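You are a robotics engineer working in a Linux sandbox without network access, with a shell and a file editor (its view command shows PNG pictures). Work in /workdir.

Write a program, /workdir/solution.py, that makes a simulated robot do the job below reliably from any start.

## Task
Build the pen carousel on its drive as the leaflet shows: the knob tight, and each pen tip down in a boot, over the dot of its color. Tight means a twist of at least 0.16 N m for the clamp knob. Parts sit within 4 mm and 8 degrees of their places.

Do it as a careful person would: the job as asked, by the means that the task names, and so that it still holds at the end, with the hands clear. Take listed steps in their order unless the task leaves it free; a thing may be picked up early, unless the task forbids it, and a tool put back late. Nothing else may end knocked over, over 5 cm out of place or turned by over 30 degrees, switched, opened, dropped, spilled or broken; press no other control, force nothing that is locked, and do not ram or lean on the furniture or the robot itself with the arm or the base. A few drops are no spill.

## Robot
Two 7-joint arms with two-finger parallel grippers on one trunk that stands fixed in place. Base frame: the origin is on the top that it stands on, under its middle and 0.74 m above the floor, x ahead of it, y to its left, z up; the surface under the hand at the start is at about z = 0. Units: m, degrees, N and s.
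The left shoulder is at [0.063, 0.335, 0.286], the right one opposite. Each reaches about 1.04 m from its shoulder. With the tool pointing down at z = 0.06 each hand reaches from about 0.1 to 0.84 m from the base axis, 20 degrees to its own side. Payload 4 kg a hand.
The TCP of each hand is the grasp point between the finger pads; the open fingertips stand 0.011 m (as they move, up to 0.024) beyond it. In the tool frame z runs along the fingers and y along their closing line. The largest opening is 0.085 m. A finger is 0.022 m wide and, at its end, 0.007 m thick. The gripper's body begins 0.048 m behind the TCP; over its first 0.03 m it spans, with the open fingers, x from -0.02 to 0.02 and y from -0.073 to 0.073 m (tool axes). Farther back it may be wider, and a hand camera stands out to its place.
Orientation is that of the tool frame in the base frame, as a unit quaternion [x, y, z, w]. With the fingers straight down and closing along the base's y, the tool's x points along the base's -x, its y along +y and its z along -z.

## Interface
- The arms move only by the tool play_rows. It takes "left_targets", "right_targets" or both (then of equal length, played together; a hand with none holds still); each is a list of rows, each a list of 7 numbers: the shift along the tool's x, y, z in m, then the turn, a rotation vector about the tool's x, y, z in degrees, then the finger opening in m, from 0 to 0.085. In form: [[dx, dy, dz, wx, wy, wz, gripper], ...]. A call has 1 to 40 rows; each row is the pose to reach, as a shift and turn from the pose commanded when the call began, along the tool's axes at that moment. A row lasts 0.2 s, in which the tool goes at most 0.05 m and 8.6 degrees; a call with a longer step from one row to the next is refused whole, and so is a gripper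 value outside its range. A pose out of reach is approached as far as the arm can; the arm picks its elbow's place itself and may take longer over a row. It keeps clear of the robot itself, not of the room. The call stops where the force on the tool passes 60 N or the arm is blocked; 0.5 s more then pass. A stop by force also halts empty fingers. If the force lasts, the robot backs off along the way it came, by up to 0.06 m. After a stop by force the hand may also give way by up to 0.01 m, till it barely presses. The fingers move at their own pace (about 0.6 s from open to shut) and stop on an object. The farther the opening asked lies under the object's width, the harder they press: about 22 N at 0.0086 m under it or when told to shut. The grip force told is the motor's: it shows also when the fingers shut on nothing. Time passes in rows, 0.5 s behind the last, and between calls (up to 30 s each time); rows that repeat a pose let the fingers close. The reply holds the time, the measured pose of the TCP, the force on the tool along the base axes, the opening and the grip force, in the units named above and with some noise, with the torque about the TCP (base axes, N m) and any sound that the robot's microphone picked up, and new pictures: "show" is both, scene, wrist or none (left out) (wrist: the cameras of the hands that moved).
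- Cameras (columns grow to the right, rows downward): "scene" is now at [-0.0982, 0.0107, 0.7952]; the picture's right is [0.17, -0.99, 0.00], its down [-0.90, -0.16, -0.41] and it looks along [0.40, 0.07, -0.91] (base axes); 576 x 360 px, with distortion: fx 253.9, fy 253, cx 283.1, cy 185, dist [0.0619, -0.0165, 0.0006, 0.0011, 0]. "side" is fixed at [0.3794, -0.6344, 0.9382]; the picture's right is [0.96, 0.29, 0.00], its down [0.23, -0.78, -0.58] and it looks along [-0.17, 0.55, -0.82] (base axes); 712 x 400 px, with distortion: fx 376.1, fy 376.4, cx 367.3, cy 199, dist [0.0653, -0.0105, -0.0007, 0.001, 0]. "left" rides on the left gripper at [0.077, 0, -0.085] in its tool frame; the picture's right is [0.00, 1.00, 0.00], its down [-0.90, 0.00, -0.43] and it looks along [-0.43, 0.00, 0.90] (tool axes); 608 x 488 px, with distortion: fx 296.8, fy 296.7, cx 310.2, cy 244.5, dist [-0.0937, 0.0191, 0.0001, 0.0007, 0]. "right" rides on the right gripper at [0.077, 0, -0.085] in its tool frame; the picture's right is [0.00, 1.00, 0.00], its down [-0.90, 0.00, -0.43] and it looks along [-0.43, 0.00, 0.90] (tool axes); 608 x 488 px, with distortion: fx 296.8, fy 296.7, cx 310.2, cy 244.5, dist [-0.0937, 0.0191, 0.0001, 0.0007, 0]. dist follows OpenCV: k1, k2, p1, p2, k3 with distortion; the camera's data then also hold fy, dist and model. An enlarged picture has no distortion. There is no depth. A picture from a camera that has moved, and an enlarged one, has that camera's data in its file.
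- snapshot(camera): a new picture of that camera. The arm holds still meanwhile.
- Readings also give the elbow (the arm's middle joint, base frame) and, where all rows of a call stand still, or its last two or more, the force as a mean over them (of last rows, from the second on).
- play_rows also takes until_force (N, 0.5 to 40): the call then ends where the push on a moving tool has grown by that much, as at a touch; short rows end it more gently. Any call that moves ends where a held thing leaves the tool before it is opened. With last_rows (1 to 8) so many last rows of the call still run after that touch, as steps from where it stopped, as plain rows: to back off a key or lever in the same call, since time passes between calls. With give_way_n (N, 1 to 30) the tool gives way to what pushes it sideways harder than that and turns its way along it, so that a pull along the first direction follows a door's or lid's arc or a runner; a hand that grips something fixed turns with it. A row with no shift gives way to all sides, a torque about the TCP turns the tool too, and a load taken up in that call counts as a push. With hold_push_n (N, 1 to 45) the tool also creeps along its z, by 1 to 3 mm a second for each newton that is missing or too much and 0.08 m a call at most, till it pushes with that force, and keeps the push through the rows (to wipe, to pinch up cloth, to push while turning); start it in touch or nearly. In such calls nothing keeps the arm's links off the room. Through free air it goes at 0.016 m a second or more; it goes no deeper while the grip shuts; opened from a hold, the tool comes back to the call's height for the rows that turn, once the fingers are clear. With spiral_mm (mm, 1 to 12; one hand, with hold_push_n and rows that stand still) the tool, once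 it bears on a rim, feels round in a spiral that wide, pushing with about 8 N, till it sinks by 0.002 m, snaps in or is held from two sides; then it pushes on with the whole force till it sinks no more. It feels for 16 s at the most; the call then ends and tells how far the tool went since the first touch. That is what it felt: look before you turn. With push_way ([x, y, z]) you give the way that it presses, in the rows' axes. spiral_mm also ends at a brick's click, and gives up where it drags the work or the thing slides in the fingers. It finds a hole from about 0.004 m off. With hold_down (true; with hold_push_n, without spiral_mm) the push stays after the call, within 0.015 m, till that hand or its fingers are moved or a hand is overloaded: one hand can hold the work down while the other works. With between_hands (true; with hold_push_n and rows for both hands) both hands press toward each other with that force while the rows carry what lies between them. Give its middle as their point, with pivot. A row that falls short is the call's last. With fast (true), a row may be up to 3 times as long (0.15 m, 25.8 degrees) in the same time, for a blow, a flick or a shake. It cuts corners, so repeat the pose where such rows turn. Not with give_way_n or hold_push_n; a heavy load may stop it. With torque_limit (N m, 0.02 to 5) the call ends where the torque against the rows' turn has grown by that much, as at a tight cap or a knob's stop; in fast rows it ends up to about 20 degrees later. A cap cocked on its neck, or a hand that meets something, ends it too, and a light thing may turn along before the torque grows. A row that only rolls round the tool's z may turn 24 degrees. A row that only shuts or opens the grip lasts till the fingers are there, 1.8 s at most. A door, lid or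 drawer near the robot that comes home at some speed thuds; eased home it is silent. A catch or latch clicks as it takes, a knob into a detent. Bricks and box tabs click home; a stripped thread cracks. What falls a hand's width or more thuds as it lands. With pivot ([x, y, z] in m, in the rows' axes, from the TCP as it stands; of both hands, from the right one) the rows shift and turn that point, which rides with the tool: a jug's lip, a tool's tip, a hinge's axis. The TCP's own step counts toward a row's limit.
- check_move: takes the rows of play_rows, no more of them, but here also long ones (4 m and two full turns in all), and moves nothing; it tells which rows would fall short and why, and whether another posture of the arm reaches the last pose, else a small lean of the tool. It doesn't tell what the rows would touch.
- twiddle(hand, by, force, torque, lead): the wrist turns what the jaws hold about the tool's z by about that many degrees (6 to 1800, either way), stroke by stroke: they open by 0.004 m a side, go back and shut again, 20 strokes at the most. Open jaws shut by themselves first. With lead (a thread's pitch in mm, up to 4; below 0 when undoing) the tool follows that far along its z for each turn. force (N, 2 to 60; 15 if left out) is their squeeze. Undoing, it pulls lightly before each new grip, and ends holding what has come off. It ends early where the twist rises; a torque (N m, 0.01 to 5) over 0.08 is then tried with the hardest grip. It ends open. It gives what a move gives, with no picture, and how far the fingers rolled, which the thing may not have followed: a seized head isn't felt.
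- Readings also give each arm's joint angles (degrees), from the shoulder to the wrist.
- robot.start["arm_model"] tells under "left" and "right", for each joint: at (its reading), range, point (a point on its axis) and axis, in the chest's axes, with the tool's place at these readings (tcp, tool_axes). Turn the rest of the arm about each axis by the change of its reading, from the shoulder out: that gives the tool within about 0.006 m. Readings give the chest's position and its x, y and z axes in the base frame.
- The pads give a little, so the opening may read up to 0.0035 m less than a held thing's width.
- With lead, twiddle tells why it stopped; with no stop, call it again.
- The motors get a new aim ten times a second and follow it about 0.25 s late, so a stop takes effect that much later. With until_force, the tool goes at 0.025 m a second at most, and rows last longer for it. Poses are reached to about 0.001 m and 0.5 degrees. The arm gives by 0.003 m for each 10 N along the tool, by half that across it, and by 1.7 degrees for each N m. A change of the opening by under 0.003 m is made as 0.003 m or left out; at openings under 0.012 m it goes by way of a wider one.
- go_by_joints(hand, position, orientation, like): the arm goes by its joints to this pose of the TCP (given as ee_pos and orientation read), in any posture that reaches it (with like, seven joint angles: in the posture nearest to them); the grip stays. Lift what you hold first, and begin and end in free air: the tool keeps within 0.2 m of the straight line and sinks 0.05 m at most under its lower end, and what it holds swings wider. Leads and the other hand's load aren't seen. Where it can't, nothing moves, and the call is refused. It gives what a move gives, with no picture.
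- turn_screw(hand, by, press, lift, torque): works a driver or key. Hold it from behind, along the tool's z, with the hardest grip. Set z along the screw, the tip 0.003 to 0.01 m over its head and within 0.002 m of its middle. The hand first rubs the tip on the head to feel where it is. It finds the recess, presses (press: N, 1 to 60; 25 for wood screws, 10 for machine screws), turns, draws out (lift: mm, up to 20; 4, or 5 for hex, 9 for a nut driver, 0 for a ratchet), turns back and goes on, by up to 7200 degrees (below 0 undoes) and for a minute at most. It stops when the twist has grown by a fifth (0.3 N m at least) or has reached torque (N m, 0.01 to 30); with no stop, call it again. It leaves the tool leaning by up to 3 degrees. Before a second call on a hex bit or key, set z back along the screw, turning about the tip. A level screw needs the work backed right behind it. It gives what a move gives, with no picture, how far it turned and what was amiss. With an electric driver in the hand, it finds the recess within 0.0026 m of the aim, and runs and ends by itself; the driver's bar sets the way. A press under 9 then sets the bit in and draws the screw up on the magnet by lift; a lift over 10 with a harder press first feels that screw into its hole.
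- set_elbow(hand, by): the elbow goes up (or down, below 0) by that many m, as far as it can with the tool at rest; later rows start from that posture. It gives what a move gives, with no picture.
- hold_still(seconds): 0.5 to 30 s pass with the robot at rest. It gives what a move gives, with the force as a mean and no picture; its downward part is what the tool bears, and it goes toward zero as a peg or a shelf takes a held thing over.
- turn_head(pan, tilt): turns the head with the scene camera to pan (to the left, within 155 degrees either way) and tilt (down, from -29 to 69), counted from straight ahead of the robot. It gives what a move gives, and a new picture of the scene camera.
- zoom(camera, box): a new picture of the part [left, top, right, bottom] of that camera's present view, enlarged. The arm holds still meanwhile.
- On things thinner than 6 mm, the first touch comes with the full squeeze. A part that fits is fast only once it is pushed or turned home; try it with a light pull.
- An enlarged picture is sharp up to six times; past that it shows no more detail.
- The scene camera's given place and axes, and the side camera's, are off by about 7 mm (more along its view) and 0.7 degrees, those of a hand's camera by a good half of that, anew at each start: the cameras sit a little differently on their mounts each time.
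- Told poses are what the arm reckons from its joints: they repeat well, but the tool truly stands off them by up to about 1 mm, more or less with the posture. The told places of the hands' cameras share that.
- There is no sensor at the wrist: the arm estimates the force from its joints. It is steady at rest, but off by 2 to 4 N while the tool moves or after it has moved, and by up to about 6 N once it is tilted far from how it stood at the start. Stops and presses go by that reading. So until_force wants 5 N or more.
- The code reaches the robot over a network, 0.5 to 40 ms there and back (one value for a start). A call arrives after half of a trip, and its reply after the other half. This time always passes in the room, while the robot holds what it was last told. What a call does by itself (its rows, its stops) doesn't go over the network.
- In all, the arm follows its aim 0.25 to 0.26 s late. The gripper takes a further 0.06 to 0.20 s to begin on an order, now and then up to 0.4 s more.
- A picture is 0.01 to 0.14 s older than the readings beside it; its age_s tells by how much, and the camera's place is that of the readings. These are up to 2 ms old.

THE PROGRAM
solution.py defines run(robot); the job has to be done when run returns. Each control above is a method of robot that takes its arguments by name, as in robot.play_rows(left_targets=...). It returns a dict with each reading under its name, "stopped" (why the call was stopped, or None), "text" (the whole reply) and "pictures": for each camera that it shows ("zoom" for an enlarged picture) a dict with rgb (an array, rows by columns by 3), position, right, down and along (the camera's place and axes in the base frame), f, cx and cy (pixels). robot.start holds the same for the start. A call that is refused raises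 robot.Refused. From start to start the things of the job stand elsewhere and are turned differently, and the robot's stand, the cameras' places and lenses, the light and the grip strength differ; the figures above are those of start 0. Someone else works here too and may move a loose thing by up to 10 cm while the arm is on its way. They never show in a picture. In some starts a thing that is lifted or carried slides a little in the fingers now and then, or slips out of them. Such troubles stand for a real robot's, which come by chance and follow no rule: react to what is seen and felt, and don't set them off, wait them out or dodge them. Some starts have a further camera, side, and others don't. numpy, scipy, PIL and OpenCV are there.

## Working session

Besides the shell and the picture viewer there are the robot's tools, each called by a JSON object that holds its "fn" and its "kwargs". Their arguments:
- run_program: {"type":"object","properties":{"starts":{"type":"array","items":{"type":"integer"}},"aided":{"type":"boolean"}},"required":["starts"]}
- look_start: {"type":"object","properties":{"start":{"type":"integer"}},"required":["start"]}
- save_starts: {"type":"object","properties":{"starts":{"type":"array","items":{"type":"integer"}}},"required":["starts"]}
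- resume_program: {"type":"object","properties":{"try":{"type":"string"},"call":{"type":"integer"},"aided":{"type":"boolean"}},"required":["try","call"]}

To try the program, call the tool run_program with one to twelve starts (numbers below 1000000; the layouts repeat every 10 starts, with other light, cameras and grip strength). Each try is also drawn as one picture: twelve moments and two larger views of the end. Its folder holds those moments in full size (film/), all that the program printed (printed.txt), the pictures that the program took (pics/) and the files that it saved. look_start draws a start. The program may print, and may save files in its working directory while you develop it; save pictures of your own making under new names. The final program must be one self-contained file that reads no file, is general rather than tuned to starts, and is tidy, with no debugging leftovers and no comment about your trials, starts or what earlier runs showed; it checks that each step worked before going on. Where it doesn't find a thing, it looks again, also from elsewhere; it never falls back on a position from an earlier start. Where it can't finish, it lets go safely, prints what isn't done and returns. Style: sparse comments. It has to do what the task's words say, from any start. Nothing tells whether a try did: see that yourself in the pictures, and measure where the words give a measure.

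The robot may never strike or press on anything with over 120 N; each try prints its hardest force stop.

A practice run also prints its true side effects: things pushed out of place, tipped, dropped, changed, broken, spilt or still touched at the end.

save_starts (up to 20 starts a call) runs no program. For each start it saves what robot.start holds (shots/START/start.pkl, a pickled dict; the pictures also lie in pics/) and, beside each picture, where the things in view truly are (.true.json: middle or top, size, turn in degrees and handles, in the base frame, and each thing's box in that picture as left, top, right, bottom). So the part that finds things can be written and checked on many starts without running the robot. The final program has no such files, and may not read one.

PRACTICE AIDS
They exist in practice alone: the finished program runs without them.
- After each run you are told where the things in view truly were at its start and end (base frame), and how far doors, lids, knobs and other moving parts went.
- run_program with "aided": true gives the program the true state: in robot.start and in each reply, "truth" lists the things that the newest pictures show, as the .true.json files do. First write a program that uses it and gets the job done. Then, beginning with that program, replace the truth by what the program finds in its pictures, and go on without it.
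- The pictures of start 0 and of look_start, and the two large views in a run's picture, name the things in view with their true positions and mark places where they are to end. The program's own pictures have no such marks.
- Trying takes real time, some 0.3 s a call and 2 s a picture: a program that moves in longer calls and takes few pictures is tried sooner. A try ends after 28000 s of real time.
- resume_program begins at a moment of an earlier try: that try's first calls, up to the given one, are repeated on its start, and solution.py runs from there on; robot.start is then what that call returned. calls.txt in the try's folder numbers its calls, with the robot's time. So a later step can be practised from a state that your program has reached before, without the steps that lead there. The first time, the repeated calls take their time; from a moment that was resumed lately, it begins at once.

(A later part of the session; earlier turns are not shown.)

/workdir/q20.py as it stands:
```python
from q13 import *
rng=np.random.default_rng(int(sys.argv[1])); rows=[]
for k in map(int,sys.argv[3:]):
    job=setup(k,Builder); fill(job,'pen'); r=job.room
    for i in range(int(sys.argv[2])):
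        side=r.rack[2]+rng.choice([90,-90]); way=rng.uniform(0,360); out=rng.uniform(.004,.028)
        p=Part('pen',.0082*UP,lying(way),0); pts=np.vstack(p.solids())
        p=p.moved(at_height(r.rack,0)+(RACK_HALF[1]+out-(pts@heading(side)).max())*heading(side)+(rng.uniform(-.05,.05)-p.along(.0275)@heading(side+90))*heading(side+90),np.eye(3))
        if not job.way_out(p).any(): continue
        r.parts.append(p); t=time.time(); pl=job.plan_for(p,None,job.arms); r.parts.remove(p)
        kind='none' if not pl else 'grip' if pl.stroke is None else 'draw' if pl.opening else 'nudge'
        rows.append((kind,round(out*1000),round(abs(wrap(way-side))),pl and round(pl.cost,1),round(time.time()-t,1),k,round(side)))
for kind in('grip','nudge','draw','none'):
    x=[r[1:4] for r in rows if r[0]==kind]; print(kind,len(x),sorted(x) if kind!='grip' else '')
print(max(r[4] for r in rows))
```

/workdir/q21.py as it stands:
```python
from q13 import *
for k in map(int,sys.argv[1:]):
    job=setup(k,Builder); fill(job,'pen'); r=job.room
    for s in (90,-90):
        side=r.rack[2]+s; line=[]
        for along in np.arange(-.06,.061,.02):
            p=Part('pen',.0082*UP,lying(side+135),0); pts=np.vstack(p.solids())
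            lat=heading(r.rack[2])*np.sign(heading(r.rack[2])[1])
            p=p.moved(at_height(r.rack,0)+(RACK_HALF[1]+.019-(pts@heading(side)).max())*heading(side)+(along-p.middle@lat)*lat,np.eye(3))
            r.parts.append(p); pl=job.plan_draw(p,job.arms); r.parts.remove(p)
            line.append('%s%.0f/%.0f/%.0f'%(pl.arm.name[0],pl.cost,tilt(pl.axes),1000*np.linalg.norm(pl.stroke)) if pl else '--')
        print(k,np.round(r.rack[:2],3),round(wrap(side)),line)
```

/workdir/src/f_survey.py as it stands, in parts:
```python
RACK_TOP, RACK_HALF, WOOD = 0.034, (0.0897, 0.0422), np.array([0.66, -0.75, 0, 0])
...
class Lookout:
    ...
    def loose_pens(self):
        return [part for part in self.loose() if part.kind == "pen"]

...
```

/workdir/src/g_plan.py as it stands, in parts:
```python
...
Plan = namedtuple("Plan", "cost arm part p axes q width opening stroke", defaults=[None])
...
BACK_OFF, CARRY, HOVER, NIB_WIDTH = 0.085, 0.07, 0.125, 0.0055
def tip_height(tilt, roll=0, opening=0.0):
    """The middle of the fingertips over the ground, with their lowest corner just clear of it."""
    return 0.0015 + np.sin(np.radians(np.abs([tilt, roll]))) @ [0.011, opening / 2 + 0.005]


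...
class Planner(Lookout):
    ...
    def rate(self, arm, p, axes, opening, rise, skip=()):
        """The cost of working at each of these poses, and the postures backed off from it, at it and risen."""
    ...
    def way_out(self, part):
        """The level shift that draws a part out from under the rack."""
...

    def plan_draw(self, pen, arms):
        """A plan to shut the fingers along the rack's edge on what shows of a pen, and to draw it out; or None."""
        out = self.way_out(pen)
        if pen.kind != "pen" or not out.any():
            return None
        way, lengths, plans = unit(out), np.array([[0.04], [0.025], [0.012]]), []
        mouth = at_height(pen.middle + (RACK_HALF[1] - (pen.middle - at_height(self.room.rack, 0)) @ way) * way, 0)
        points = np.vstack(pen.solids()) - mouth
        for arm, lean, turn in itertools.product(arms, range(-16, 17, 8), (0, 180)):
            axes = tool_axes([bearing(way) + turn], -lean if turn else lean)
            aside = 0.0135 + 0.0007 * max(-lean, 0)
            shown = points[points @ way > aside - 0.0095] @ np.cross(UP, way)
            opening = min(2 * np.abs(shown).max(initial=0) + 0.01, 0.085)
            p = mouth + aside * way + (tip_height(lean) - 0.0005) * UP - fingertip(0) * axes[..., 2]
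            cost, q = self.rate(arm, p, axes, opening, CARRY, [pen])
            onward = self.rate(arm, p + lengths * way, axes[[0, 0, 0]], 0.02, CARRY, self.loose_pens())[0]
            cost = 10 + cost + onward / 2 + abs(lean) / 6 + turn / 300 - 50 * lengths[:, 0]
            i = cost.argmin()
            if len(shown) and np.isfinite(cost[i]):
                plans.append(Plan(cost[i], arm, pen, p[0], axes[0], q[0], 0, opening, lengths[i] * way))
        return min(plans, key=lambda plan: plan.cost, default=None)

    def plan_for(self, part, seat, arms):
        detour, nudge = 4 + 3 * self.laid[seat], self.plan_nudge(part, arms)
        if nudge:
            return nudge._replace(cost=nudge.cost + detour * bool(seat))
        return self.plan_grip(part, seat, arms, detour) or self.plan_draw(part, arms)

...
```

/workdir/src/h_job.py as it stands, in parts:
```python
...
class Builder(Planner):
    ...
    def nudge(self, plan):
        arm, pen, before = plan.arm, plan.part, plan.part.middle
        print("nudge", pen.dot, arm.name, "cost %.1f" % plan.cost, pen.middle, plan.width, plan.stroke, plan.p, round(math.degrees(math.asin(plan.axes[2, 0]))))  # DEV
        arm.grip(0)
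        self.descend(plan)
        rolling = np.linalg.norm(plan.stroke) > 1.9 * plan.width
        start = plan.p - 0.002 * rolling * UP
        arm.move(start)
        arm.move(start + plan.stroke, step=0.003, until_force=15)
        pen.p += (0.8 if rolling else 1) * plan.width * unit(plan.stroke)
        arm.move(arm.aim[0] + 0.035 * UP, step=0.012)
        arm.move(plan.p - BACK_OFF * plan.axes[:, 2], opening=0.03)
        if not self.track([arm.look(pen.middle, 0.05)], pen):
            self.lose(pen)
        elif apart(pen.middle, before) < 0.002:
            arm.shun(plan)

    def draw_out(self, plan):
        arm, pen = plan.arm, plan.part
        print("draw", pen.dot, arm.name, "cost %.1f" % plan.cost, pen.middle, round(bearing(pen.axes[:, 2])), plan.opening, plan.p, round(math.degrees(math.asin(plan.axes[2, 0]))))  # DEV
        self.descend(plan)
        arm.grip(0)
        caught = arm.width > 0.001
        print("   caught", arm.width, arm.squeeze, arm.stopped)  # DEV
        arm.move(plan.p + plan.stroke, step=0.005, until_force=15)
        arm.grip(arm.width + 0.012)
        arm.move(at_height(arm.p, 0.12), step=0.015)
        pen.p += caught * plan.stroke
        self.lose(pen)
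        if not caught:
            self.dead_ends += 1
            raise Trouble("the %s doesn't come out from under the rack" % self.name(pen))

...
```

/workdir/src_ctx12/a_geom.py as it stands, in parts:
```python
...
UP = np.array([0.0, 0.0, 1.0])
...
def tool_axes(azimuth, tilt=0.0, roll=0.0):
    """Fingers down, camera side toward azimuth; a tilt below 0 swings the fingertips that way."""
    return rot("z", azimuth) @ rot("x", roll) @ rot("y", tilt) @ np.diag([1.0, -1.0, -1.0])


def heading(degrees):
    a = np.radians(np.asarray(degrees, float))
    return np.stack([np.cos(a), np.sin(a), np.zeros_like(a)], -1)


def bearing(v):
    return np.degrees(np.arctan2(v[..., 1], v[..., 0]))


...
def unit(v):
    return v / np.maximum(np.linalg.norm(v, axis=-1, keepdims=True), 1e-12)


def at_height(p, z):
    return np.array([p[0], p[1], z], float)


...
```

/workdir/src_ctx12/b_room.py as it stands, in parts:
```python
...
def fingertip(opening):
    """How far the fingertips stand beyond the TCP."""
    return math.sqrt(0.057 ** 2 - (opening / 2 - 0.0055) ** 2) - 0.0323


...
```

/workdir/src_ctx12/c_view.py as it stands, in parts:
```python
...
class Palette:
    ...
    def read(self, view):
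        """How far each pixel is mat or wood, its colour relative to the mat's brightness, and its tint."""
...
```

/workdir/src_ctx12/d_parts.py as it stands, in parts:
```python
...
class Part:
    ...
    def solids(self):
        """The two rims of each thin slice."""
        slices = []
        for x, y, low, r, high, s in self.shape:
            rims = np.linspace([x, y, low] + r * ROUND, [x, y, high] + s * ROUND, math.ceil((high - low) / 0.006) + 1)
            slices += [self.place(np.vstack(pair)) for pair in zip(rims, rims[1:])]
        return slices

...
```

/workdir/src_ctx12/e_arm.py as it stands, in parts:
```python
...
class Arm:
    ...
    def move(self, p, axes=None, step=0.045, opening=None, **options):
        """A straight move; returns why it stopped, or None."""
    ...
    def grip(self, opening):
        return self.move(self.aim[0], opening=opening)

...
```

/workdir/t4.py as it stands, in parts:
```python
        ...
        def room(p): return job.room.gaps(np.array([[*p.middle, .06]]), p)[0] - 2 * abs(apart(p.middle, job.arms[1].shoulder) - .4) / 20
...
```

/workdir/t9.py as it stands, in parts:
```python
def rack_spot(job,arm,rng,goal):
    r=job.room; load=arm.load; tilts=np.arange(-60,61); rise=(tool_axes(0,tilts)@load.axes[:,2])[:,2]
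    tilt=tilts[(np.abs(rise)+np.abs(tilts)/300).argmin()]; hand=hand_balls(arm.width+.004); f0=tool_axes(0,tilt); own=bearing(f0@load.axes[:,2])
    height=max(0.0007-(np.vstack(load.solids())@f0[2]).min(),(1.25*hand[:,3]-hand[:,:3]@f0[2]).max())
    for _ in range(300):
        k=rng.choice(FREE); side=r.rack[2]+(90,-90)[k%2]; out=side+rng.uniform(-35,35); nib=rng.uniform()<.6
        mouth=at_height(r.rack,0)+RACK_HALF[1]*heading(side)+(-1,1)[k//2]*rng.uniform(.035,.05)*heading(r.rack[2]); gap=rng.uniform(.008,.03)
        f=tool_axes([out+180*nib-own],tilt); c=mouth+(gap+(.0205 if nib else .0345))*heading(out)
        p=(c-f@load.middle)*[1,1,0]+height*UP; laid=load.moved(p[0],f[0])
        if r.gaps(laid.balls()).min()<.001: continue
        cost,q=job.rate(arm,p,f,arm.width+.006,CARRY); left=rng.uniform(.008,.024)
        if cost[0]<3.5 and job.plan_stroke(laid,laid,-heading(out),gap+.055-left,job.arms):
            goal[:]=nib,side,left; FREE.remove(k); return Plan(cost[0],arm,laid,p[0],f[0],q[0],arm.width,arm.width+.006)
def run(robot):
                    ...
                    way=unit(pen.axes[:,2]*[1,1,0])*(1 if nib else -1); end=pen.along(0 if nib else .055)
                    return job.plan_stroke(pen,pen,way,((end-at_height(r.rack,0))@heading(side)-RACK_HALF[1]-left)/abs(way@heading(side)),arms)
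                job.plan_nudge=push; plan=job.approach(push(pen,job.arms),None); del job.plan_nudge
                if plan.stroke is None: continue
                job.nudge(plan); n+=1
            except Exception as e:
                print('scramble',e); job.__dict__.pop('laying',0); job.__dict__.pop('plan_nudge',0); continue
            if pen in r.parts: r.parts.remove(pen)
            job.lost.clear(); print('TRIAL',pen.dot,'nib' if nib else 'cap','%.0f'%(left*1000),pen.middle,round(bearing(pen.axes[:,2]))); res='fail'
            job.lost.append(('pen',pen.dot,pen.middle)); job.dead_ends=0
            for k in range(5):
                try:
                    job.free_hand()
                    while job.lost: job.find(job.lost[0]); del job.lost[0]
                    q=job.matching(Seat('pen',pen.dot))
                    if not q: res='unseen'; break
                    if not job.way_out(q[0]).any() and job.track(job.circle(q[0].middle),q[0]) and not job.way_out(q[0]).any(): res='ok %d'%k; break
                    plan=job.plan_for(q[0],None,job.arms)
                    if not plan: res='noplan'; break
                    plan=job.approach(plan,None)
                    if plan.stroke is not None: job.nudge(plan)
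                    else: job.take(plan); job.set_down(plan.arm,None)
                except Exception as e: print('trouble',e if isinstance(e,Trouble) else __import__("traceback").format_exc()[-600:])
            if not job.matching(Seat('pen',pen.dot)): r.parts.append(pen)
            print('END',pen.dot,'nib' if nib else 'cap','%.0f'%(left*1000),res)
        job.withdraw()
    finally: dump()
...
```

```bash
cd /workdir && python3 - <<'E'
g=open('src/g_plan.py').read(); h=open('src/h_job.py').read()
g=g.replace('''            p = mouth + aside * way + (tip_height(lean) - 0.0005) * UP - fingertip(0) * axes[..., 2]
            cost, q = self.rate(arm, p, axes, opening, CARRY, [pen])
            onward = self.rate(arm, p + lengths * way, axes[[0, 0, 0]], 0.02, CARRY, self.loose_pens())[0]
''','''            tip = mouth + aside * way + (tip_height(lean) - 0.0005) * UP
            p, shut = (tip - fingertip(width) * axes[..., 2] for width in (opening, 0.02))
            cost, q = self.rate(arm, p, axes, opening, CARRY, [pen])
            onward = self.rate(arm, shut + lengths * way, axes[[0, 0, 0]], 0.02, CARRY, self.loose_pens())[0]
''')
h=h.replace('''        arm.grip(0)
        caught = arm.width > 0.001
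''','''        # The fingertips reach farther as they shut.
        for opening in np.linspace(plan.opening, 0, 5)[1:]:
            arm.move(plan.p - (fingertip(max(opening, 0.01)) - fingertip(plan.opening)) * plan.axes[:, 2])
            arm.grip(opening)
        caught = arm.width > 0.001
''').replace('''        arm.move(plan.p + plan.stroke, step=0.005, until_force=15)
''','''        arm.move(arm.aim[0] + plan.stroke, step=0.005, until_force=15)
''')
open('src/g_plan.py','w').write(g); open('src/h_job.py','w').write(h)
t=open('t9.py').read()
t=t.replace("out=side+rng.uniform(-35,35); nib=rng.uniform()<.6","out=side+(-1,1)[k//2]*np.sign(heading(side+90)@heading(r.rack[2]))*rng.uniform(30,65); nib=rng.uniform()<.65")
t=t.replace("rng.uniform(.035,.05)*heading(r.rack[2]); gap=rng.uniform(.008,.03)","rng.uniform(.035,.045)*heading(r.rack[2]); gap=rng.uniform(.012,.04)")
t=t.replace("left=rng.uniform(.008,.024)","left=rng.uniform(.008,.016)")
t=t.replace("gap+.055-left,job.arms","gap+.055-left/(heading(out)@heading(side)),job.arms")
t=t.replace("range(300)","range(200)")
t=t.replace("job.lost.append(('pen',pen.dot,pen.middle))","job.lost.append(pen)")
t=t.replace("""                    if plan.stroke is not None: job.nudge(plan)
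                    else: job.take""","""                    acts+='g' if plan.stroke is None else 'd' if plan.opening else 'n'
                    if plan.stroke is not None: (job.draw_out if plan.opening else job.nudge)(plan)
                    else: job.take""")
t=t.replace("res='fail'","res='fail'; acts=''").replace("'%.0f'%(left*1000),res)","'%.0f'%(left*1000),res,acts)")
open('t16.py','w').write(t)
E
cat devlog.py; cat t3.py; ./mk.sh t16.py; python3 q21.py 5 | head -1
```

```text
# ---- development only
import pickle, time as _time
np.set_printoptions(precision=4, suppress=True, linewidth=200)
LOG = []
class Spy:
    def __init__(s, robot):
        s.r = robot; s.Refused = robot.Refused; s.start = dict(robot.start); s.n = 0; s.t = s.start.get('clock', 0); s.last = s.start
        if 'arm_model' not in s.start or 'left' not in s.start.get('pictures', {}) or 'right' not in s.start.get('pictures', {}):
            z = pickle.load(open('/workdir/shots/0/start.pkl', 'rb'))
            s.start['arm_model'] = z['arm_model']; s.start['pictures'] = z['pictures']
        SPY.append(s); s.f = open('trace.txt', 'w'); s.truth = s.start.get('truth')
    def say(s, *a):
        _print(*a, file=s.f); s.f.flush()
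    def __getattr__(s, name):
        def call(**kw):
            try: o = getattr(s.r, name)(**kw)
            except s.Refused as e:
                s.say('   REFUSED', name, {k: np.round(v, 3) for k, v in kw.items() if k in ('position', 'like')}, e); raise
            s.n += 1
            h = kw.get('hand') or kw.get('camera') or ('left' if 'left_targets' in kw else 'right')
            if o.get('truth'): s.truth = o['truth']
            if name in ('zoom', 'snapshot'):
                pic = dict(o['pictures'].get('zoom') or o['pictures'][h])
                pic['rgb'] = cv2.imencode('.png', pic['rgb'])[1]
                LOG.append(dict(n=s.n, hand=h, pic=pic, truth=o.get('truth'), read={k[len(h) + 1:]: v for k, v in s.last.items() if k.startswith(h)}))
                s.say(s.n, name, h[0], kw.get('box'), '#', len(LOG) - 1)
            else:
                s.last = o; dt = o['clock'] - s.t; s.t = o['clock']
                opt = {k: v for k, v in kw.items() if k not in ('hand', 'left_targets', 'right_targets', 'position', 'orientation', 'like')}
                rows = kw.get(h + '_targets')
                s.say(s.n, name[:4], h[0], '%.0f+%.1f' % (s.t, dt), np.array(o[h + '_ee_pos']), 'q', np.round(o[h + '_joint angles']).astype(int), 'F', o[h + '_ft_force'], 'w', o[h + '_width'], o[h + '_finger_force'],
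                      (len(rows), np.round(np.array(rows[-1])[[0, 1, 2, 6]] * 1000, 1).tolist()) if rows else '', opt or '', o['stopped'] or '',
                      *[l for l in o['text'].split('\n') if l and not l.startswith(('clock', 'left_', 'right_', 'chest', 'head', 'stopped')) and 'joints allow' not in l])
            return o
        return call
_print = print
def print(*a):
    if not SPY or str(a[0]).startswith(('TROUBLE', 'Not', 'END', 'Done')): _print(*(([SPY[0].n] if SPY else []) + [str(x).split(';')[0].replace('the held thing left the tool','slip') for x in a if str(x) != 'TROUBLE']))
    if SPY: SPY[0].say('##', *a)
SPY = []
def dump(): pickle.dump(LOG, open('log.pkl', 'wb'))
final_run = run
def run(robot):
    robot = Spy(robot)
    try: final_run(robot)
    finally: dump()
5 [ 0.277 -0.271] -180 ['--', '--', '--', '--', '--', 'l14/-8/12', 'l12/-8/40']
```

```bash
cd /workdir && python3 - <<'E'
g=open('src/g_plan.py').read()
a=g.index('    def plan_draw(self'); b=g.index('    def plan_for(self')
g=g[:a]+'''    def plan_draw(self, pen, arms):
        """A plan to shut the fingers along the rack's edge on what shows of a pen, and to draw it out; or None."""
        out = self.way_out(pen)
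        if pen.kind != "pen" or not out.any():
            return None
        way, edge, lengths, plans = unit(out), np.cross(UP, unit(out)), np.array([[0.04], [0.025], [0.012]]), []
        mouth = at_height(pen.middle + (RACK_HALF[1] - (pen.middle - at_height(self.room.rack, 0)) @ way) * way, 0)
        points = np.vstack(pen.solids()) - mouth
        for arm, lean, turn, gap in itertools.product(arms, range(-16, 17, 8), (0, 180), (0.0025, 0.006)):
            axes, gap = tool_axes([bearing(way) + turn], -lean if turn else lean), gap + 0.0007 * max(-lean, 0)
            shown = points[points @ way > gap + 0.0015] @ edge
            if not len(shown):
                continue
            reach = max(np.ptp(shown) / 2, min(np.abs(shown).max(), 0.015))
            opening, shift = 2 * reach + 0.01, np.clip(0, shown.max() - reach, shown.min() + reach)
            tip = mouth + shift * edge + (gap + 0.011) * way + (tip_height(lean) - 0.0005) * UP
            p, shut = (tip - fingertip(width) * axes[..., 2] for width in (opening, 0.02))
            cost, q = self.rate(arm, p, axes, opening, CARRY, [pen])
            onward = self.rate(arm, shut + lengths * way, axes[[0, 0, 0]], 0.02, CARRY, self.loose_pens())[0]
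            cost = 8 + cost + onward / 2 + abs(lean) / 6 + turn / 300 + 600 * gap - 50 * lengths[:, 0]
            i = cost.argmin()
            if np.isfinite(cost[i]):
                plans.append(Plan(cost[i], arm, pen, p[0], axes[0], q[0], 0, opening, lengths[i] * way))
        return min(plans, key=lambda plan: plan.cost, default=None)

'''+g[b:]
open('src/g_plan.py','w').write(g)
E
./mk.sh t16.py; sed -i 's/+.019-/+.012-/' q21.py; python3 q21.py 0 1 2 5 6 8 | grep 180;  (python3 q20.py 1 16 0 1 2 3 > v/o1.txt 2>&1 &  python3 q20.py 2 16 5 6 7 8 9 > v/o2.txt 2>&1; wait); cat v/o1.txt v/o2.txt | sed 's/np.float64//g' | grep -v "^draw" | cut -c1-600
```

```text
0 [ 0.277 -0.221] 180 ['l11/0/25', 'l10/0/40', 'l10/0/40', 'l10/0/40', 'l10/0/40', 'l9/0/40', 'l9/0/40']
1 [ 0.225 -0.22 ] 180 ['l17/-8/25', 'l15/8/40', 'l12/0/12', 'l10/0/40', 'l10/0/40', 'l9/0/40', 'l9/0/40']
2 [ 0.226 -0.319] -180 ['--', 'l18/-8/12', 'l19/-8/12', 'l18/-8/12', 'l17/-8/12', 'l17/-8/25', 'l15/8/40']
5 [ 0.277 -0.271] -180 ['l12/0/25', 'l12/0/25', 'l12/0/12', 'l11/0/40', 'l10/0/40', 'l10/0/40', 'l10/0/40']
6 [ 0.274 -0.369] 180 ['--', '--', '--', '--', 'l13/0/12', 'l13/0/12', 'l12/0/25']
8 [ 0.275 -0.319] 180 ['--', 'l13/0/12', 'l13/0/12', 'l13/0/12', 'l12/0/25', 'l11/0/25', 'l10/0/40']
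grip 26 
nudge 0 []
none 2 [(5, 32, None), (9, 16, None)]
9.4
grip 27 
nudge 2 [(20, 106, (8.5)), (24, 65, (7.5))]
none 5 [(4, 73, None), (5, 106, None), (5, 140, None), (9, 158, None), (11, 41, None)]
7.4
```

{"fn": "run_program", "kwargs": {"starts": [20,21,23,24,25,27,28,29], "aided": true}}

```text
start 20: the program ran to its end; ended at 611 s after 283 calls; force stops 0; side effects: none; picture: runs/044_start20/film.png
truly, at the start (base frame, m): carousel wheel middle [0.402, 0.28, 0.012], turned -96.0 degrees; rubber boot middle [0.392, -0.106, 0.01], turned -179.0 degrees; rubber boot middle [0.278, 0.223, 0.01], turned 129.0 degrees; rubber boot middle [0.204, 0.172, 0.01], turned 59.0 degrees; rubber boot middle [0.088, 0.145, 0.01], turned 167.0 degrees; rubber boot middle [0.504, -0.044, 0.01], turned -12.0 degrees; rubber boot middle [0.363, 0.143, 0.01], turned -75.0 degrees; rubber boot middle [0.26, 0.283, 0.01], turned -19.0 degrees; rubber boot middle [0.205, 0.334, 0.01], turned 7.0 degrees; spacer sleeve middle [0.408, -0.165, 0.009], turned -179.0 degrees; pen guide middle [0.502, -0.292, 0.01], turned 74.0 degrees; black plotter pen middle [0.303, -0.112, 0.007], turned -82.0 degrees; red plotter pen middle [0.095, -0.148, 0.008], turned 164.0 degrees; green plotter pen middle [0.293, -0.089, 0.007], turned -123.0 degrees; blue plotter pen middle [0.215, 0.068, 0.008], turned 151.0 degrees; purple plotter pen middle [0.141, 0.033, 0.008], turned 95.0 degrees
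truly, at the end (base frame, m): carousel wheel middle [0.402, 0.28, 0.012], turned -96.0 degrees; rubber boot middle [0.392, -0.106, 0.01], turned -179.0 degrees; rubber boot middle [0.278, 0.223, 0.01], turned 129.0 degrees; rubber boot middle [0.204, 0.172, 0.01], turned 59.0 degrees; rubber boot middle [0.088, 0.145, 0.01], turned 167.0 degrees; rubber boot middle [0.504, -0.044, 0.01], turned -12.0 degrees; rubber boot middle [0.363, 0.143, 0.01], turned -75.0 degrees; rubber boot middle [0.26, 0.283, 0.01], turned -19.0 degrees; rubber boot middle [0.205, 0.334, 0.01], turned 7.0 degrees; spacer sleeve middle [0.408, -0.165, 0.009], turned -179.0 degrees; pen guide middle [0.502, -0.292, 0.01], turned 74.0 degrees; black plotter pen middle [0.303, -0.112, 0.007], turned -82.0 degrees; red plotter pen middle [0.199, -0.188, 0.007], turned -139.0 degrees; green plotter pen middle [0.293, -0.089, 0.007], turned -123.0 degrees; blue plotter pen middle [0.425, -0.427, 0.008], turned 66.0 degrees; purple plotter pen middle [0.181, -0.303, 0.008], turned 129.0 degrees
125 END 7 nib 14 ok 3 gdg
199 END 2 nib 14 ok 2 dg
263 END 5 cap 11 ok 1 d

start 21: the program ran to its end; ended at 655 s after 313 calls; force stops 0; side effects: none; picture: runs/044_start21/film.png
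truly, at the start (base frame, m): carousel wheel middle [0.416, 0.243, 0.012], turned -17.0 degrees; rubber boot middle [0.169, 0.156, 0.01], turned -105.0 degrees; rubber boot middle [0.112, 0.211, 0.01], turned -127.0 degrees; rubber boot middle [0.383, 0.049, 0.01], turned 162.0 degrees; rubber boot middle [0.209, 0.309, 0.01], turned 144.0 degrees; rubber boot middle [0.281, -0.126, 0.01], turned 162.0 degrees; rubber boot middle [0.358, 0.393, 0.01], turned 50.0 degrees; rubber boot middle [0.244, 0.217, 0.01], turned 157.0 degrees; rubber boot middle [0.111, 0.066, 0.01], turned -14.0 degrees; spacer sleeve middle [0.411, 0.005, 0.009], turned -43.0 degrees; pen guide middle [0.238, -0.403, 0.01], turned 131.0 degrees; black plotter pen middle [0.155, -0.094, 0.008], turned 88.0 degrees; red plotter pen middle [0.319, -0.243, 0.008], turned -88.0 degrees; green plotter pen middle [0.012, -0.219, 0.008], turned 154.0 degrees; blue plotter pen middle [0.401, -0.041, 0.008], turned -98.0 degrees; purple plotter pen middle [0.289, -0.188, 0.008], turned -59.0 degrees
truly, at the end (base frame, m): carousel wheel middle [0.416, 0.243, 0.012], turned -17.0 degrees; rubber boot middle [0.169, 0.156, 0.01], turned -105.0 degrees; rubber boot middle [0.112, 0.211, 0.01], turned -127.0 degrees; rubber boot middle [0.383, 0.049, 0.01], turned 162.0 degrees; rubber boot middle [0.209, 0.309, 0.01], turned 144.0 degrees; rubber boot middle [0.281, -0.126, 0.01], turned 162.0 degrees; rubber boot middle [0.358, 0.393, 0.01], turned 50.0 degrees; rubber boot middle [0.244, 0.217, 0.01], turned 157.0 degrees; rubber boot middle [0.111, 0.066, 0.01], turned -14.0 degrees; spacer sleeve middle [0.411, 0.005, 0.009], turned -43.0 degrees; pen guide middle [0.238, -0.403, 0.01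], turned 131.0 degrees; black plotter pen middle [0.419, 0.47, 0.007], turned -151.0 degrees; red plotter pen middle [0.278, -0.266, 0.007], turned -178.0 degrees; green plotter pen middle [0.012, -0.219, 0.008], turned 154.0 degrees; blue plotter pen middle [0.259, -0.196, 0.008], turned -46.0 degrees; purple plotter pen middle [0.447, -0.415, 0.008], turned 29.0 degrees
76 END 5 nib 10 ok 0 
155 END 1 nib 10 ok 2 dg
236 END 7 nib 11 unseen

start 23: the program ran to its end; ended at 550 s after 262 calls; force stops 0; side effects: none; picture: runs/044_start23/film.png
truly, at the start (base frame, m): carousel wheel middle [0.405, 0.199, 0.012], turned 120.0 degrees; rubber boot middle [0.205, -0.071, 0.01], turned -69.0 degrees; rubber boot middle [0.301, 0.347, 0.01], turned 62.0 degrees; rubber boot middle [0.361, 0.085, 0.01], turned -155.0 degrees; rubber boot middle [0.199, 0.152, 0.01], turned 98.0 degrees; rubber boot middle [0.177, 0.023, 0.01], turned 50.0 degrees; rubber boot middle [0.522, -0.124, 0.01], turned 162.0 degrees; rubber boot middle [0.406, 0.086, 0.01], turned 79.0 degrees; rubber boot middle [0.175, -0.034, 0.01], turned 33.0 degrees; spacer sleeve middle [0.17, -0.339, 0.009], turned -120.0 degrees; pen guide middle [0.464, -0.334, 0.01], turned 136.0 degrees; black plotter pen middle [0.475, -0.042, 0.008], turned 96.0 degrees; red plotter pen middle [0.358, -0.173, 0.008], turned -1.0 degrees; green plotter pen middle [0.322, -0.387, 0.008], turned 129.0 degrees; blue plotter pen middle [0.134, -0.126, 0.008], turned 174.0 degrees; purple plotter pen middle [0.21, -0.416, 0.008], turned 90.0 degrees
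truly, at the end (base frame, m): carousel wheel middle [0.405, 0.199, 0.012], turned 120.0 degrees; rubber boot middle [0.205, -0.071, 0.01], turned -69.0 degrees; rubber boot middle [0.301, 0.347, 0.01], turned 62.0 degrees; rubber boot middle [0.361, 0.085, 0.01], turned -155.0 degrees; rubber boot middle [0.199, 0.152, 0.01], turned 98.0 degrees; rubber boot middle [0.177, 0.023, 0.01], turned 50.0 degrees; rubber boot middle [0.522, -0.124, 0.01], turned 162.0 degrees; rubber boot middle [0.406, 0.086, 0.01], turned 79.0 degrees; rubber boot middle [0.175, -0.034, 0.01], turned 33.0 degrees; spacer sleeve middle [0.17, -0.339, 0.009], turned -120.0 degrees; pen guide middle [0.464, -0.334, 0.01], turned 136.0 degrees; black plotter pen middle [0.475, -0.042, 0.008], turned 96.0 degrees; red plotter pen middle [0.414, -0.485, 0.007], turned 115.0 degrees; green plotter pen middle [0.322, -0.387, 0.008], turned 129.0 degrees; blue plotter pen middle [0.198, -0.339, 0.008], turned 139.0 degrees; purple plotter pen middle [0.352, -0.3, 0.007], turned 51.0 degrees
104 END 0 cap 14 ok 1 d
180 END 1 nib 14 ok 2 dg
261 END 5 cap 15 ok 1 g

start 24: the program ran to its end; ended at 556 s after 251 calls; force stops 0; side effects: none; picture: runs/044_start24/film.png
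truly, at the start (base frame, m): carousel wheel middle [0.352, 0.257, 0.012], turned 7.0 degrees; rubber boot middle [0.402, 0.028, 0.01], turned -6.0 degrees; rubber boot middle [0.142, 0.118, 0.01], turned -35.0 degrees; rubber boot middle [0.408, 0.118, 0.01], turned 2.0 degrees; rubber boot middle [0.183, -0.086, 0.01], turned -161.0 degrees; rubber boot middle [0.374, -0.215, 0.01], turned -140.0 degrees; rubber boot middle [0.338, 0.091, 0.01], turned 144.0 degrees; rubber boot middle [0.265, 0.092, 0.01], turned -130.0 degrees; rubber boot middle [0.339, 0.139, 0.01], turned 11.0 degrees; spacer sleeve middle [0.496, -0.04, 0.009], turned 176.0 degrees; pen guide middle [0.374, -0.329, 0.01], turned 172.0 degrees; black plotter pen middle [0.487, -0.227, 0.008], turned -127.0 degrees; red plotter pen middle [0.209, -0.213, 0.008], turned 120.0 degrees; green plotter pen middle [0.154, -0.302, 0.008], turned 94.0 degrees; blue plotter pen middle [0.133, -0.015, 0.008], turned 148.0 degrees; purple plotter pen middle [0.33, -0.42, 0.008], turned 87.0 degrees
truly, at the end (base frame, m): carousel wheel middle [0.352, 0.257, 0.012], turned 7.0 degrees; rubber boot middle [0.402, 0.028, 0.01], turned -6.0 degrees; rubber boot middle [0.142, 0.118, 0.01], turned -35.0 degrees; rubber boot middle [0.408, 0.118, 0.01], turned 2.0 degrees; rubber boot middle [0.183, -0.086, 0.01], turned -161.0 degrees; rubber boot middle [0.374, -0.215, 0.01], turned -140.0 degrees; rubber boot middle [0.338, 0.091, 0.01], turned 144.0 degrees; rubber boot middle [0.265, 0.092, 0.01], turned -130.0 degrees; rubber boot middle [0.339, 0.139, 0.01], turned 11.0 degrees; spacer sleeve middle [0.496, -0.04, 0.009], turned 176.0 degrees; pen guide middle [0.374, -0.329, 0.01], turned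 172.0 degrees; black plotter pen middle [0.487, -0.227, 0.008], turned -127.0 degrees; red plotter pen middle [0.143, -0.179, 0.008], turned 88.0 degrees; green plotter pen middle [0.154, -0.302, 0.008], turned 94.0 degrees; blue plotter pen middle [0.416, -0.485, 0.007], turned 148.0 degrees; purple plotter pen middle [0.311, -0.354, 0.007], turned 31.0 degrees
113 END 1 nib 13 ok 1 g
146 END 0 cap 8 noplan 
199 END 7 cap 11 ok 1 g
250 END 3 cap 10 noplan

start 25: the program ran to its end; ended at 787 s after 372 calls; force stops 0; side effects: none; picture: runs/044_start25/film.png
truly, at the start (base frame, m): carousel wheel middle [0.341, 0.339, 0.012], turned -149.0 degrees; rubber boot middle [0.452, 0.002, 0.01], turned 173.0 degrees; rubber boot middle [0.459, 0.09, 0.01], turned 163.0 degrees; rubber boot middle [0.168, 0.005, 0.01], turned -9.0 degrees; rubber boot middle [0.386, 0.098, 0.01], turned 28.0 degrees; rubber boot middle [0.292, 0.111, 0.01], turned 165.0 degrees; rubber boot middle [0.522, -0.039, 0.01], turned 159.0 degrees; rubber boot middle [0.435, -0.039, 0.01], turned 3.0 degrees; rubber boot middle [0.149, 0.223, 0.01], turned 70.0 degrees; spacer sleeve middle [0.199, -0.166, 0.009], turned 119.0 degrees; pen guide middle [0.403, -0.289, 0.01], turned -28.0 degrees; black plotter pen middle [0.391, -0.174, 0.008], turned 132.0 degrees; red plotter pen middle [0.209, -0.317, 0.008], turned 8.0 degrees; green plotter pen middle [0.122, -0.02, 0.008], turned -15.0 degrees; blue plotter pen middle [0.134, -0.231, 0.008], turned -35.0 degrees; purple plotter pen middle [0.43, -0.43, 0.008], turned -147.0 degrees
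truly, at the end (base frame, m): carousel wheel middle [0.341, 0.339, 0.012], turned -149.0 degrees; rubber boot middle [0.452, 0.002, 0.01], turned 173.0 degrees; rubber boot middle [0.459, 0.09, 0.01], turned 163.0 degrees; rubber boot middle [0.168, 0.005, 0.01], turned -9.0 degrees; rubber boot middle [0.386, 0.098, 0.01], turned 28.0 degrees; rubber boot middle [0.292, 0.111, 0.01], turned 165.0 degrees; rubber boot middle [0.522, -0.039, 0.01], turned 159.0 degrees; rubber boot middle [0.435, -0.039, 0.01], turned 3.0 degrees; rubber boot middle [0.149, 0.223, 0.01], turned 70.0 degrees; spacer sleeve middle [0.199, -0.166, 0.009], turned 119.0 degrees; pen guide middle [0.407, -0.289, 0.01], turned -36.0 degrees; black plotter pen middle [0.391, -0.174, 0.008], turned 132.0 degrees; red plotter pen middle [0.447, 0.205, 0.008], turned 150.0 degrees; green plotter pen middle [0.122, -0.02, 0.008], turned -15.0 degrees; blue plotter pen middle [0.134, -0.231, 0.008], turned -35.0 degrees; purple plotter pen middle [0.456, -0.453, 0.007], turned -122.0 degrees
146 END 0 nib 9 ok 2 dg
177 END 3 cap 11 noplan 
256 END 5 nib 14 ok 2 dg
371 END 2 cap 14 unseen d

start 27: the program ran to its end; ended at 553 s after 233 calls; force stops 0; side effects: none; picture: runs/044_start27/film.png
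truly, at the start (base frame, m): carousel wheel middle [0.399, 0.086, 0.012], turned -165.0 degrees; rubber boot middle [0.253, 0.246, 0.01], turned 8.0 degrees; rubber boot middle [0.475, -0.06, 0.01], turned -89.0 degrees; rubber boot middle [0.235, 0.048, 0.01], turned 130.0 degrees; rubber boot middle [0.127, 0.039, 0.01], turned -14.0 degrees; rubber boot middle [0.415, -0.202, 0.01], turned 59.0 degrees; rubber boot middle [0.446, -0.022, 0.01], turned 20.0 degrees; rubber boot middle [0.305, 0.194, 0.01], turned -176.0 degrees; rubber boot middle [0.439, 0.222, 0.01], turned 179.0 degrees; spacer sleeve middle [0.345, -0.203, 0.009], turned 18.0 degrees; pen guide middle [0.348, -0.295, 0.01], turned 179.0 degrees; black plotter pen middle [0.379, -0.068, 0.008], turned 50.0 degrees; red plotter pen middle [0.135, -0.159, 0.008], turned 90.0 degrees; green plotter pen middle [0.124, -0.046, 0.008], turned 124.0 degrees; blue plotter pen middle [0.018, -0.103, 0.008], turned -58.0 degrees; purple plotter pen middle [0.184, -0.422, 0.007], turned 90.0 degrees
truly, at the end (base frame, m): carousel wheel middle [0.399, 0.086, 0.012], turned -165.0 degrees; rubber boot middle [0.253, 0.246, 0.01], turned 8.0 degrees; rubber boot middle [0.475, -0.06, 0.01], turned -89.0 degrees; rubber boot middle [0.235, 0.048, 0.01], turned 130.0 degrees; rubber boot middle [0.127, 0.039, 0.01], turned -14.0 degrees; rubber boot middle [0.415, -0.202, 0.01], turned 59.0 degrees; rubber boot middle [0.446, -0.022, 0.01], turned 20.0 degrees; rubber boot middle [0.305, 0.194, 0.01], turned -176.0 degrees; rubber boot middle [0.439, 0.222, 0.01], turned 179.0 degrees; spacer sleeve middle [0.345, -0.203, 0.009], turned 18.0 degrees; pen guide middle [0.36, -0.305, 0.01], turned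 163.0 degrees; black plotter pen middle [0.411, -0.12, 0.007], turned 65.0 degrees; red plotter pen middle [0.426, -0.476, 0.008], turned -61.0 degrees; green plotter pen middle [0.143, 0.146, 0.008], turned 90.0 degrees; blue plotter pen middle [0.018, -0.103, 0.008], turned -58.0 degrees; purple plotter pen middle [0.184, -0.422, 0.007], turned 90.0 degrees
127 END 3 nib 14 noplan gd
205 END 5 cap 16 ok 2 dg

start 28: the program ran to its end; ended at 822 s after 375 calls; force stops 0; side effects: none; picture: runs/044_start28/film.png
truly, at the start (base frame, m): carousel wheel middle [0.392, 0.195, 0.012], turned 167.0 degrees; rubber boot middle [0.25, 0.142, 0.01], turned -14.0 degrees; rubber boot middle [0.287, 0.295, 0.01], turned -151.0 degrees; rubber boot middle [0.151, 0.227, 0.01], turned 110.0 degrees; rubber boot middle [0.092, 0.125, 0.01], turned -53.0 degrees; rubber boot middle [0.182, -0.047, 0.01], turned 15.0 degrees; rubber boot middle [0.547, 0.161, 0.01], turned 64.0 degrees; rubber boot middle [0.395, 0.049, 0.01], turned 84.0 degrees; rubber boot middle [0.297, 0.074, 0.01], turned 3.0 degrees; spacer sleeve middle [0.525, 0.068, 0.009], turned -142.0 degrees; pen guide middle [0.404, -0.296, 0.01], turned 5.0 degrees; black plotter pen middle [0.25, -0.436, 0.008], turned 79.0 degrees; red plotter pen middle [0.161, -0.111, 0.008], turned -8.0 degrees; green plotter pen middle [0.421, -0.437, 0.008], turned 157.0 degrees; blue plotter pen middle [0.514, -0.277, 0.008], turned -176.0 degrees; purple plotter pen middle [0.097, -0.215, 0.008], turned 92.0 degrees
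truly, at the end (base frame, m): carousel wheel middle [0.392, 0.195, 0.012], turned 167.0 degrees; rubber boot middle [0.25, 0.142, 0.01], turned -14.0 degrees; rubber boot middle [0.287, 0.295, 0.01], turned -151.0 degrees; rubber boot middle [0.151, 0.227, 0.01], turned 110.0 degrees; rubber boot middle [0.092, 0.125, 0.01], turned -53.0 degrees; rubber boot middle [0.182, -0.047, 0.01], turned 15.0 degrees; rubber boot middle [0.547, 0.161, 0.01], turned 64.0 degrees; rubber boot middle [0.395, 0.049, 0.01], turned 84.0 degrees; rubber boot middle [0.297, 0.074, 0.01], turned 3.0 degrees; spacer sleeve middle [0.525, 0.068, 0.009], turned -142.0 degrees; pen guide middle [0.411, -0.301, 0.01], turned 0.0 degrees; black plotter pen middle [0.25, -0.436, 0.008], turned 79.0 degrees; red plotter pen middle [0.29, -0.364, 0.008], turned -86.0 degrees; green plotter pen middle [0.421, -0.437, 0.008], turned 157.0 degrees; blue plotter pen middle [0.227, -0.372, 0.007], turned 138.0 degrees; purple plotter pen middle [0.141, -0.18, 0.008], turned 89.0 degrees
89 END 3 nib 14 ok 1 g
252 END 5 nib 12 unseen d
339 END 1 nib 14 ok 2 dg
374 END 7 nib 11 noplan

start 29: the program ran to its end; ended at 982 s after 438 calls; force stops 0; side effects: none; picture: runs/044_start29/film.png
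truly, at the start (base frame, m): carousel wheel middle [0.466, 0.274, 0.012], turned -86.0 degrees; rubber boot middle [0.253, 0.186, 0.01], turned -47.0 degrees; rubber boot middle [0.433, 0.078, 0.01], turned -55.0 degrees; rubber boot middle [0.353, 0.104, 0.01], turned 38.0 degrees; rubber boot middle [0.295, 0.3, 0.01], turned 9.0 degrees; rubber boot middle [0.287, -0.126, 0.01], turned 14.0 degrees; rubber boot middle [0.358, -0.177, 0.01], turned -98.0 degrees; rubber boot middle [0.213, 0.114, 0.01], turned -35.0 degrees; rubber boot middle [0.201, 0.016, 0.01], turned 41.0 degrees; spacer sleeve middle [0.42, 0.157, 0.009], turned -129.0 degrees; pen guide middle [0.452, -0.418, 0.01], turned -63.0 degrees; black plotter pen middle [0.212, -0.374, 0.008], turned -74.0 degrees; red plotter pen middle [0.374, -0.124, 0.008], turned 52.0 degrees; green plotter pen middle [0.409, -0.073, 0.008], turned 154.0 degrees; blue plotter pen middle [0.481, -0.131, 0.008], turned -21.0 degrees; purple plotter pen middle [0.136, -0.219, 0.008], turned -90.0 degrees
truly, at the end (base frame, m): carousel wheel middle [0.466, 0.274, 0.012], turned -86.0 degrees; rubber boot middle [0.253, 0.186, 0.01], turned -47.0 degrees; rubber boot middle [0.433, 0.078, 0.01], turned -55.0 degrees; rubber boot middle [0.353, 0.104, 0.01], turned 38.0 degrees; rubber boot middle [0.295, 0.3, 0.01], turned 9.0 degrees; rubber boot middle [0.287, -0.126, 0.01], turned 14.0 degrees; rubber boot middle [0.358, -0.177, 0.01], turned -98.0 degrees; rubber boot middle [0.213, 0.114, 0.01], turned -35.0 degrees; rubber boot middle [0.201, 0.016, 0.01], turned 41.0 degrees; spacer sleeve middle [0.42, 0.157, 0.009], turned -129.0 degrees; pen guide middle [0.452, -0.418, 0.01], turned -63.0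 degrees; black plotter pen middle [0.212, -0.374, 0.008], turned -74.0 degrees; red plotter pen middle [0.243, -0.308, 0.007], turned 122.0 degrees; green plotter pen middle [0.409, -0.073, 0.008], turned 154.0 degrees; blue plotter pen middle [0.293, -0.476, 0.007], turned -155.0 degrees; purple plotter pen middle [0.144, -0.206, 0.008], turned 59.0 degrees
90 END 0 nib 14 ok 1 g
207 END 5 nib 13 fail 
360 END 1 nib 13 unseen g
437 END 7 cap 11 ok 2 dg
```

```bash
cd /workdir; for s in 20 21 23 24 25 27 28 29; do echo == $s; grep "^##" runs/044_start$s/trace.txt | awk '/TRIAL/{p=1} p&&/TRIAL|draw|caught|trouble|END|take|nudge|sticking/{print} /END/{p=0}' | cut -c4-130 | sed 's/\[ */[/g; s/  */ /g' | uniq | awk '/TRIAL/{buf=""} {buf=buf "\n" $0} /END/{ if ($0 !~ / ok [12] (d|g|dg)$/) print buf; else if ($0 ~ /d/) {n=split(buf,a,"\n"); for(i=1;i<=n;i++) if (a[i] ~ /caught/) print "OK " $3 $4 a[i]} }' | cut -c1-120 | head -32; done
```

```text
== 20

TRIAL 7 nib 14 [0.3149 -0.1776 0.0082] -127
 sticking [0.3151 -0.1779] -126 118 0.80;
take pen 7 right cost 10.4 [0.3142 -0.1778 0.0082] 0.0055 0.0095 0
trouble the fingers didn't get the blue pen
draw 7 right cost 9.2 [0.311 -0.1806 0.0082] -113 0.04 [0.3315 -0.1641 0.0238] 0
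 caught 0.0035 21.4 None
take pen 7 right cost 0.4 [0.3312 -0.1676 0.0092] 0.012 0.024 0
END 7 nib 14 ok 3 gdg
OK nib14 caught 0.0056 23.3 None
OK cap11 caught 0.0248 25.3 None
== 21

TRIAL 5 nib 10 [0.2787 -0.2594 0.0082] 104
END 5 nib 10 ok 0 
OK nib10 caught 0.0059 18.7 None

TRIAL 7 nib 11 [0.2538 -0.1991 0.0082] -137
 sticking [0.2767 -0.2024] -160 26 0.38;
 sticking [0.2728 -0.2048] -162 24 0.47;
 sticking [0.2733 -0.2084] 35 29 0.43;
 sticking [0.2351 -0.1319] 78 3 0.44;
 sticking [0.2188 -0.2936] -75 0 0.59;
END 7 nib 11 unseen 
== 23
OK cap14 caught 0.0241 30.6 None
OK nib14 caught 0.0056 29.8 None
== 24

TRIAL 0 cap 8 [0.3147 -0.3591 0.0082] -57
 sticking [0.3146 -0.3605] -57 122 0.52;
END 0 cap 8 noplan 

TRIAL 3 cap 10 [0.2307 -0.3663 0.0082] -115
END 3 cap 10 noplan 
== 25
OK nib9 caught 0.0053 40.2 None

TRIAL 3 cap 11 [0.3139 -0.3115 0.0082] -40
END 3 cap 11 noplan 
OK nib14 caught 0.0059 40.1 None

TRIAL 2 cap 14 [0.2316 -0.3043 0.0082] -123
draw 2 left cost 12.4 [0.2324 -0.3049 0.0087] -122 0.04 [0.2202 -0.3104 0.0238] 0
 caught 0.0 32.4 None
trouble the brown pen doesn't come out from under the rack
 sticking [0.2848 -0.3563] 0 0 0.59;
 sticking [0.2841 -0.3634] -77 5 0.45;
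 sticking [0.2871 -0.1783] -177 6 0.41;
 sticking [0.3236 -0.2944] 110 51 0.23;
 sticking [0.3237 -0.2868] 98 37 0.21;
END 2 cap 14 unseen d
== 27

TRIAL 3 nib 14 [0.2643 -0.358 0.0082] 141
 sticking [0.2699 -0.3565] 130 176 0.35;
trouble the yellow pen isn't where it was
 sticking [0.2751 -0.3587] -66 178 0.33;
take pen 3 right cost 8.1 [0.2624 -0.3575 0.0082] 0.0055 0.0125 0
trouble the fingers didn't get the yellow pen
draw 3 right cost 10.5 [0.2582 -0.3547 0.0082] 134 0.04 [0.2836 -0.3647 0.0251] -8
 caught 0.0 0.1 None
trouble the yellow pen doesn't come out from under the rack
END 3 nib 14 noplan gd
OK cap16 caught 0.0121 31.5 None
== 28

TRIAL 5 nib 12 [0.3078 -0.3555 0.0082] 133
 sticking [0.3261 -0.3715] -97 30 0.29;
 sticking [0.3076 -0.3545] 133 19 0.82;
draw 5 right cost 9.4 [0.3079 -0.3554 0.0082] 132 0.04 [0.3327 -0.3663 0.0238] 0
 caught 0.0 26.5 None
trouble the red pen doesn't come out from under the rack
 sticking [0.3209 -0.3918] -112 19 0.28;
 sticking [0.3079 -0.3829] -15 2 0.36;
 sticking [0.2888 -0.234 ] -179 1 0.54;
 sticking [0.284 -0.4111] 175 0 0.74;
 sticking [0.2504 -0.2494] 90 1 0.67;
END 5 nib 12 unseen d
OK nib14 caught 0.0047 29.6 None

TRIAL 7 nib 11 [0.2488 -0.3504 0.0082] 44
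END 7 nib 11 noplan 
== 29

TRIAL 5 nib 13 [0.2508 -0.3031 0.0082] 30
 sticking [0.2492 -0.305 ] 28 20 0.88;
trouble the red pen isn't where it was
 sticking [0.2505 -0.304 ] 28 19 0.81;
trouble the red pen isn't where it was
 sticking [0.2506 -0.3038] 28 7 0.82;
trouble the red pen isn't where it was
 sticking [0.2507 -0.304 ] 29 17 0.79;
trouble the red pen isn't where it was
 sticking [0.2505 -0.3039] 29 22 0.83;
trouble the red pen isn't where it was
END 5 nib 13 fail 

TRIAL 1 nib 13 [0.3102 -0.2374 0.0082] -133
 sticking [0.3086 -0.2397] -139 45 0.74;
take pen 1 right cost 10.3 [0.309 -0.2391 0.0082] 0.0055 0.0095 0
trouble the fingers didn't get the orange pen
trouble the orange pen isn't where it was
 sticking [0.3068 -0.2177] 11 9 0.30;
 sticking [0.3248 -0.2294] -90 50 0.30;
trouble the orange pen isn't where it was
 sticking [0.2843 -0.172 ] 167 3 0.42;
 sticking [0.3241 -0.2294] 95 39 0.26;
 sticking [0.2613 -0.2991] 19 2 0.82;
 sticking [0.3243 -0.3092] -97 51 0.23;
END 1 nib 13 unseen g
OK cap11 caught 0.0119 34.6 None
```

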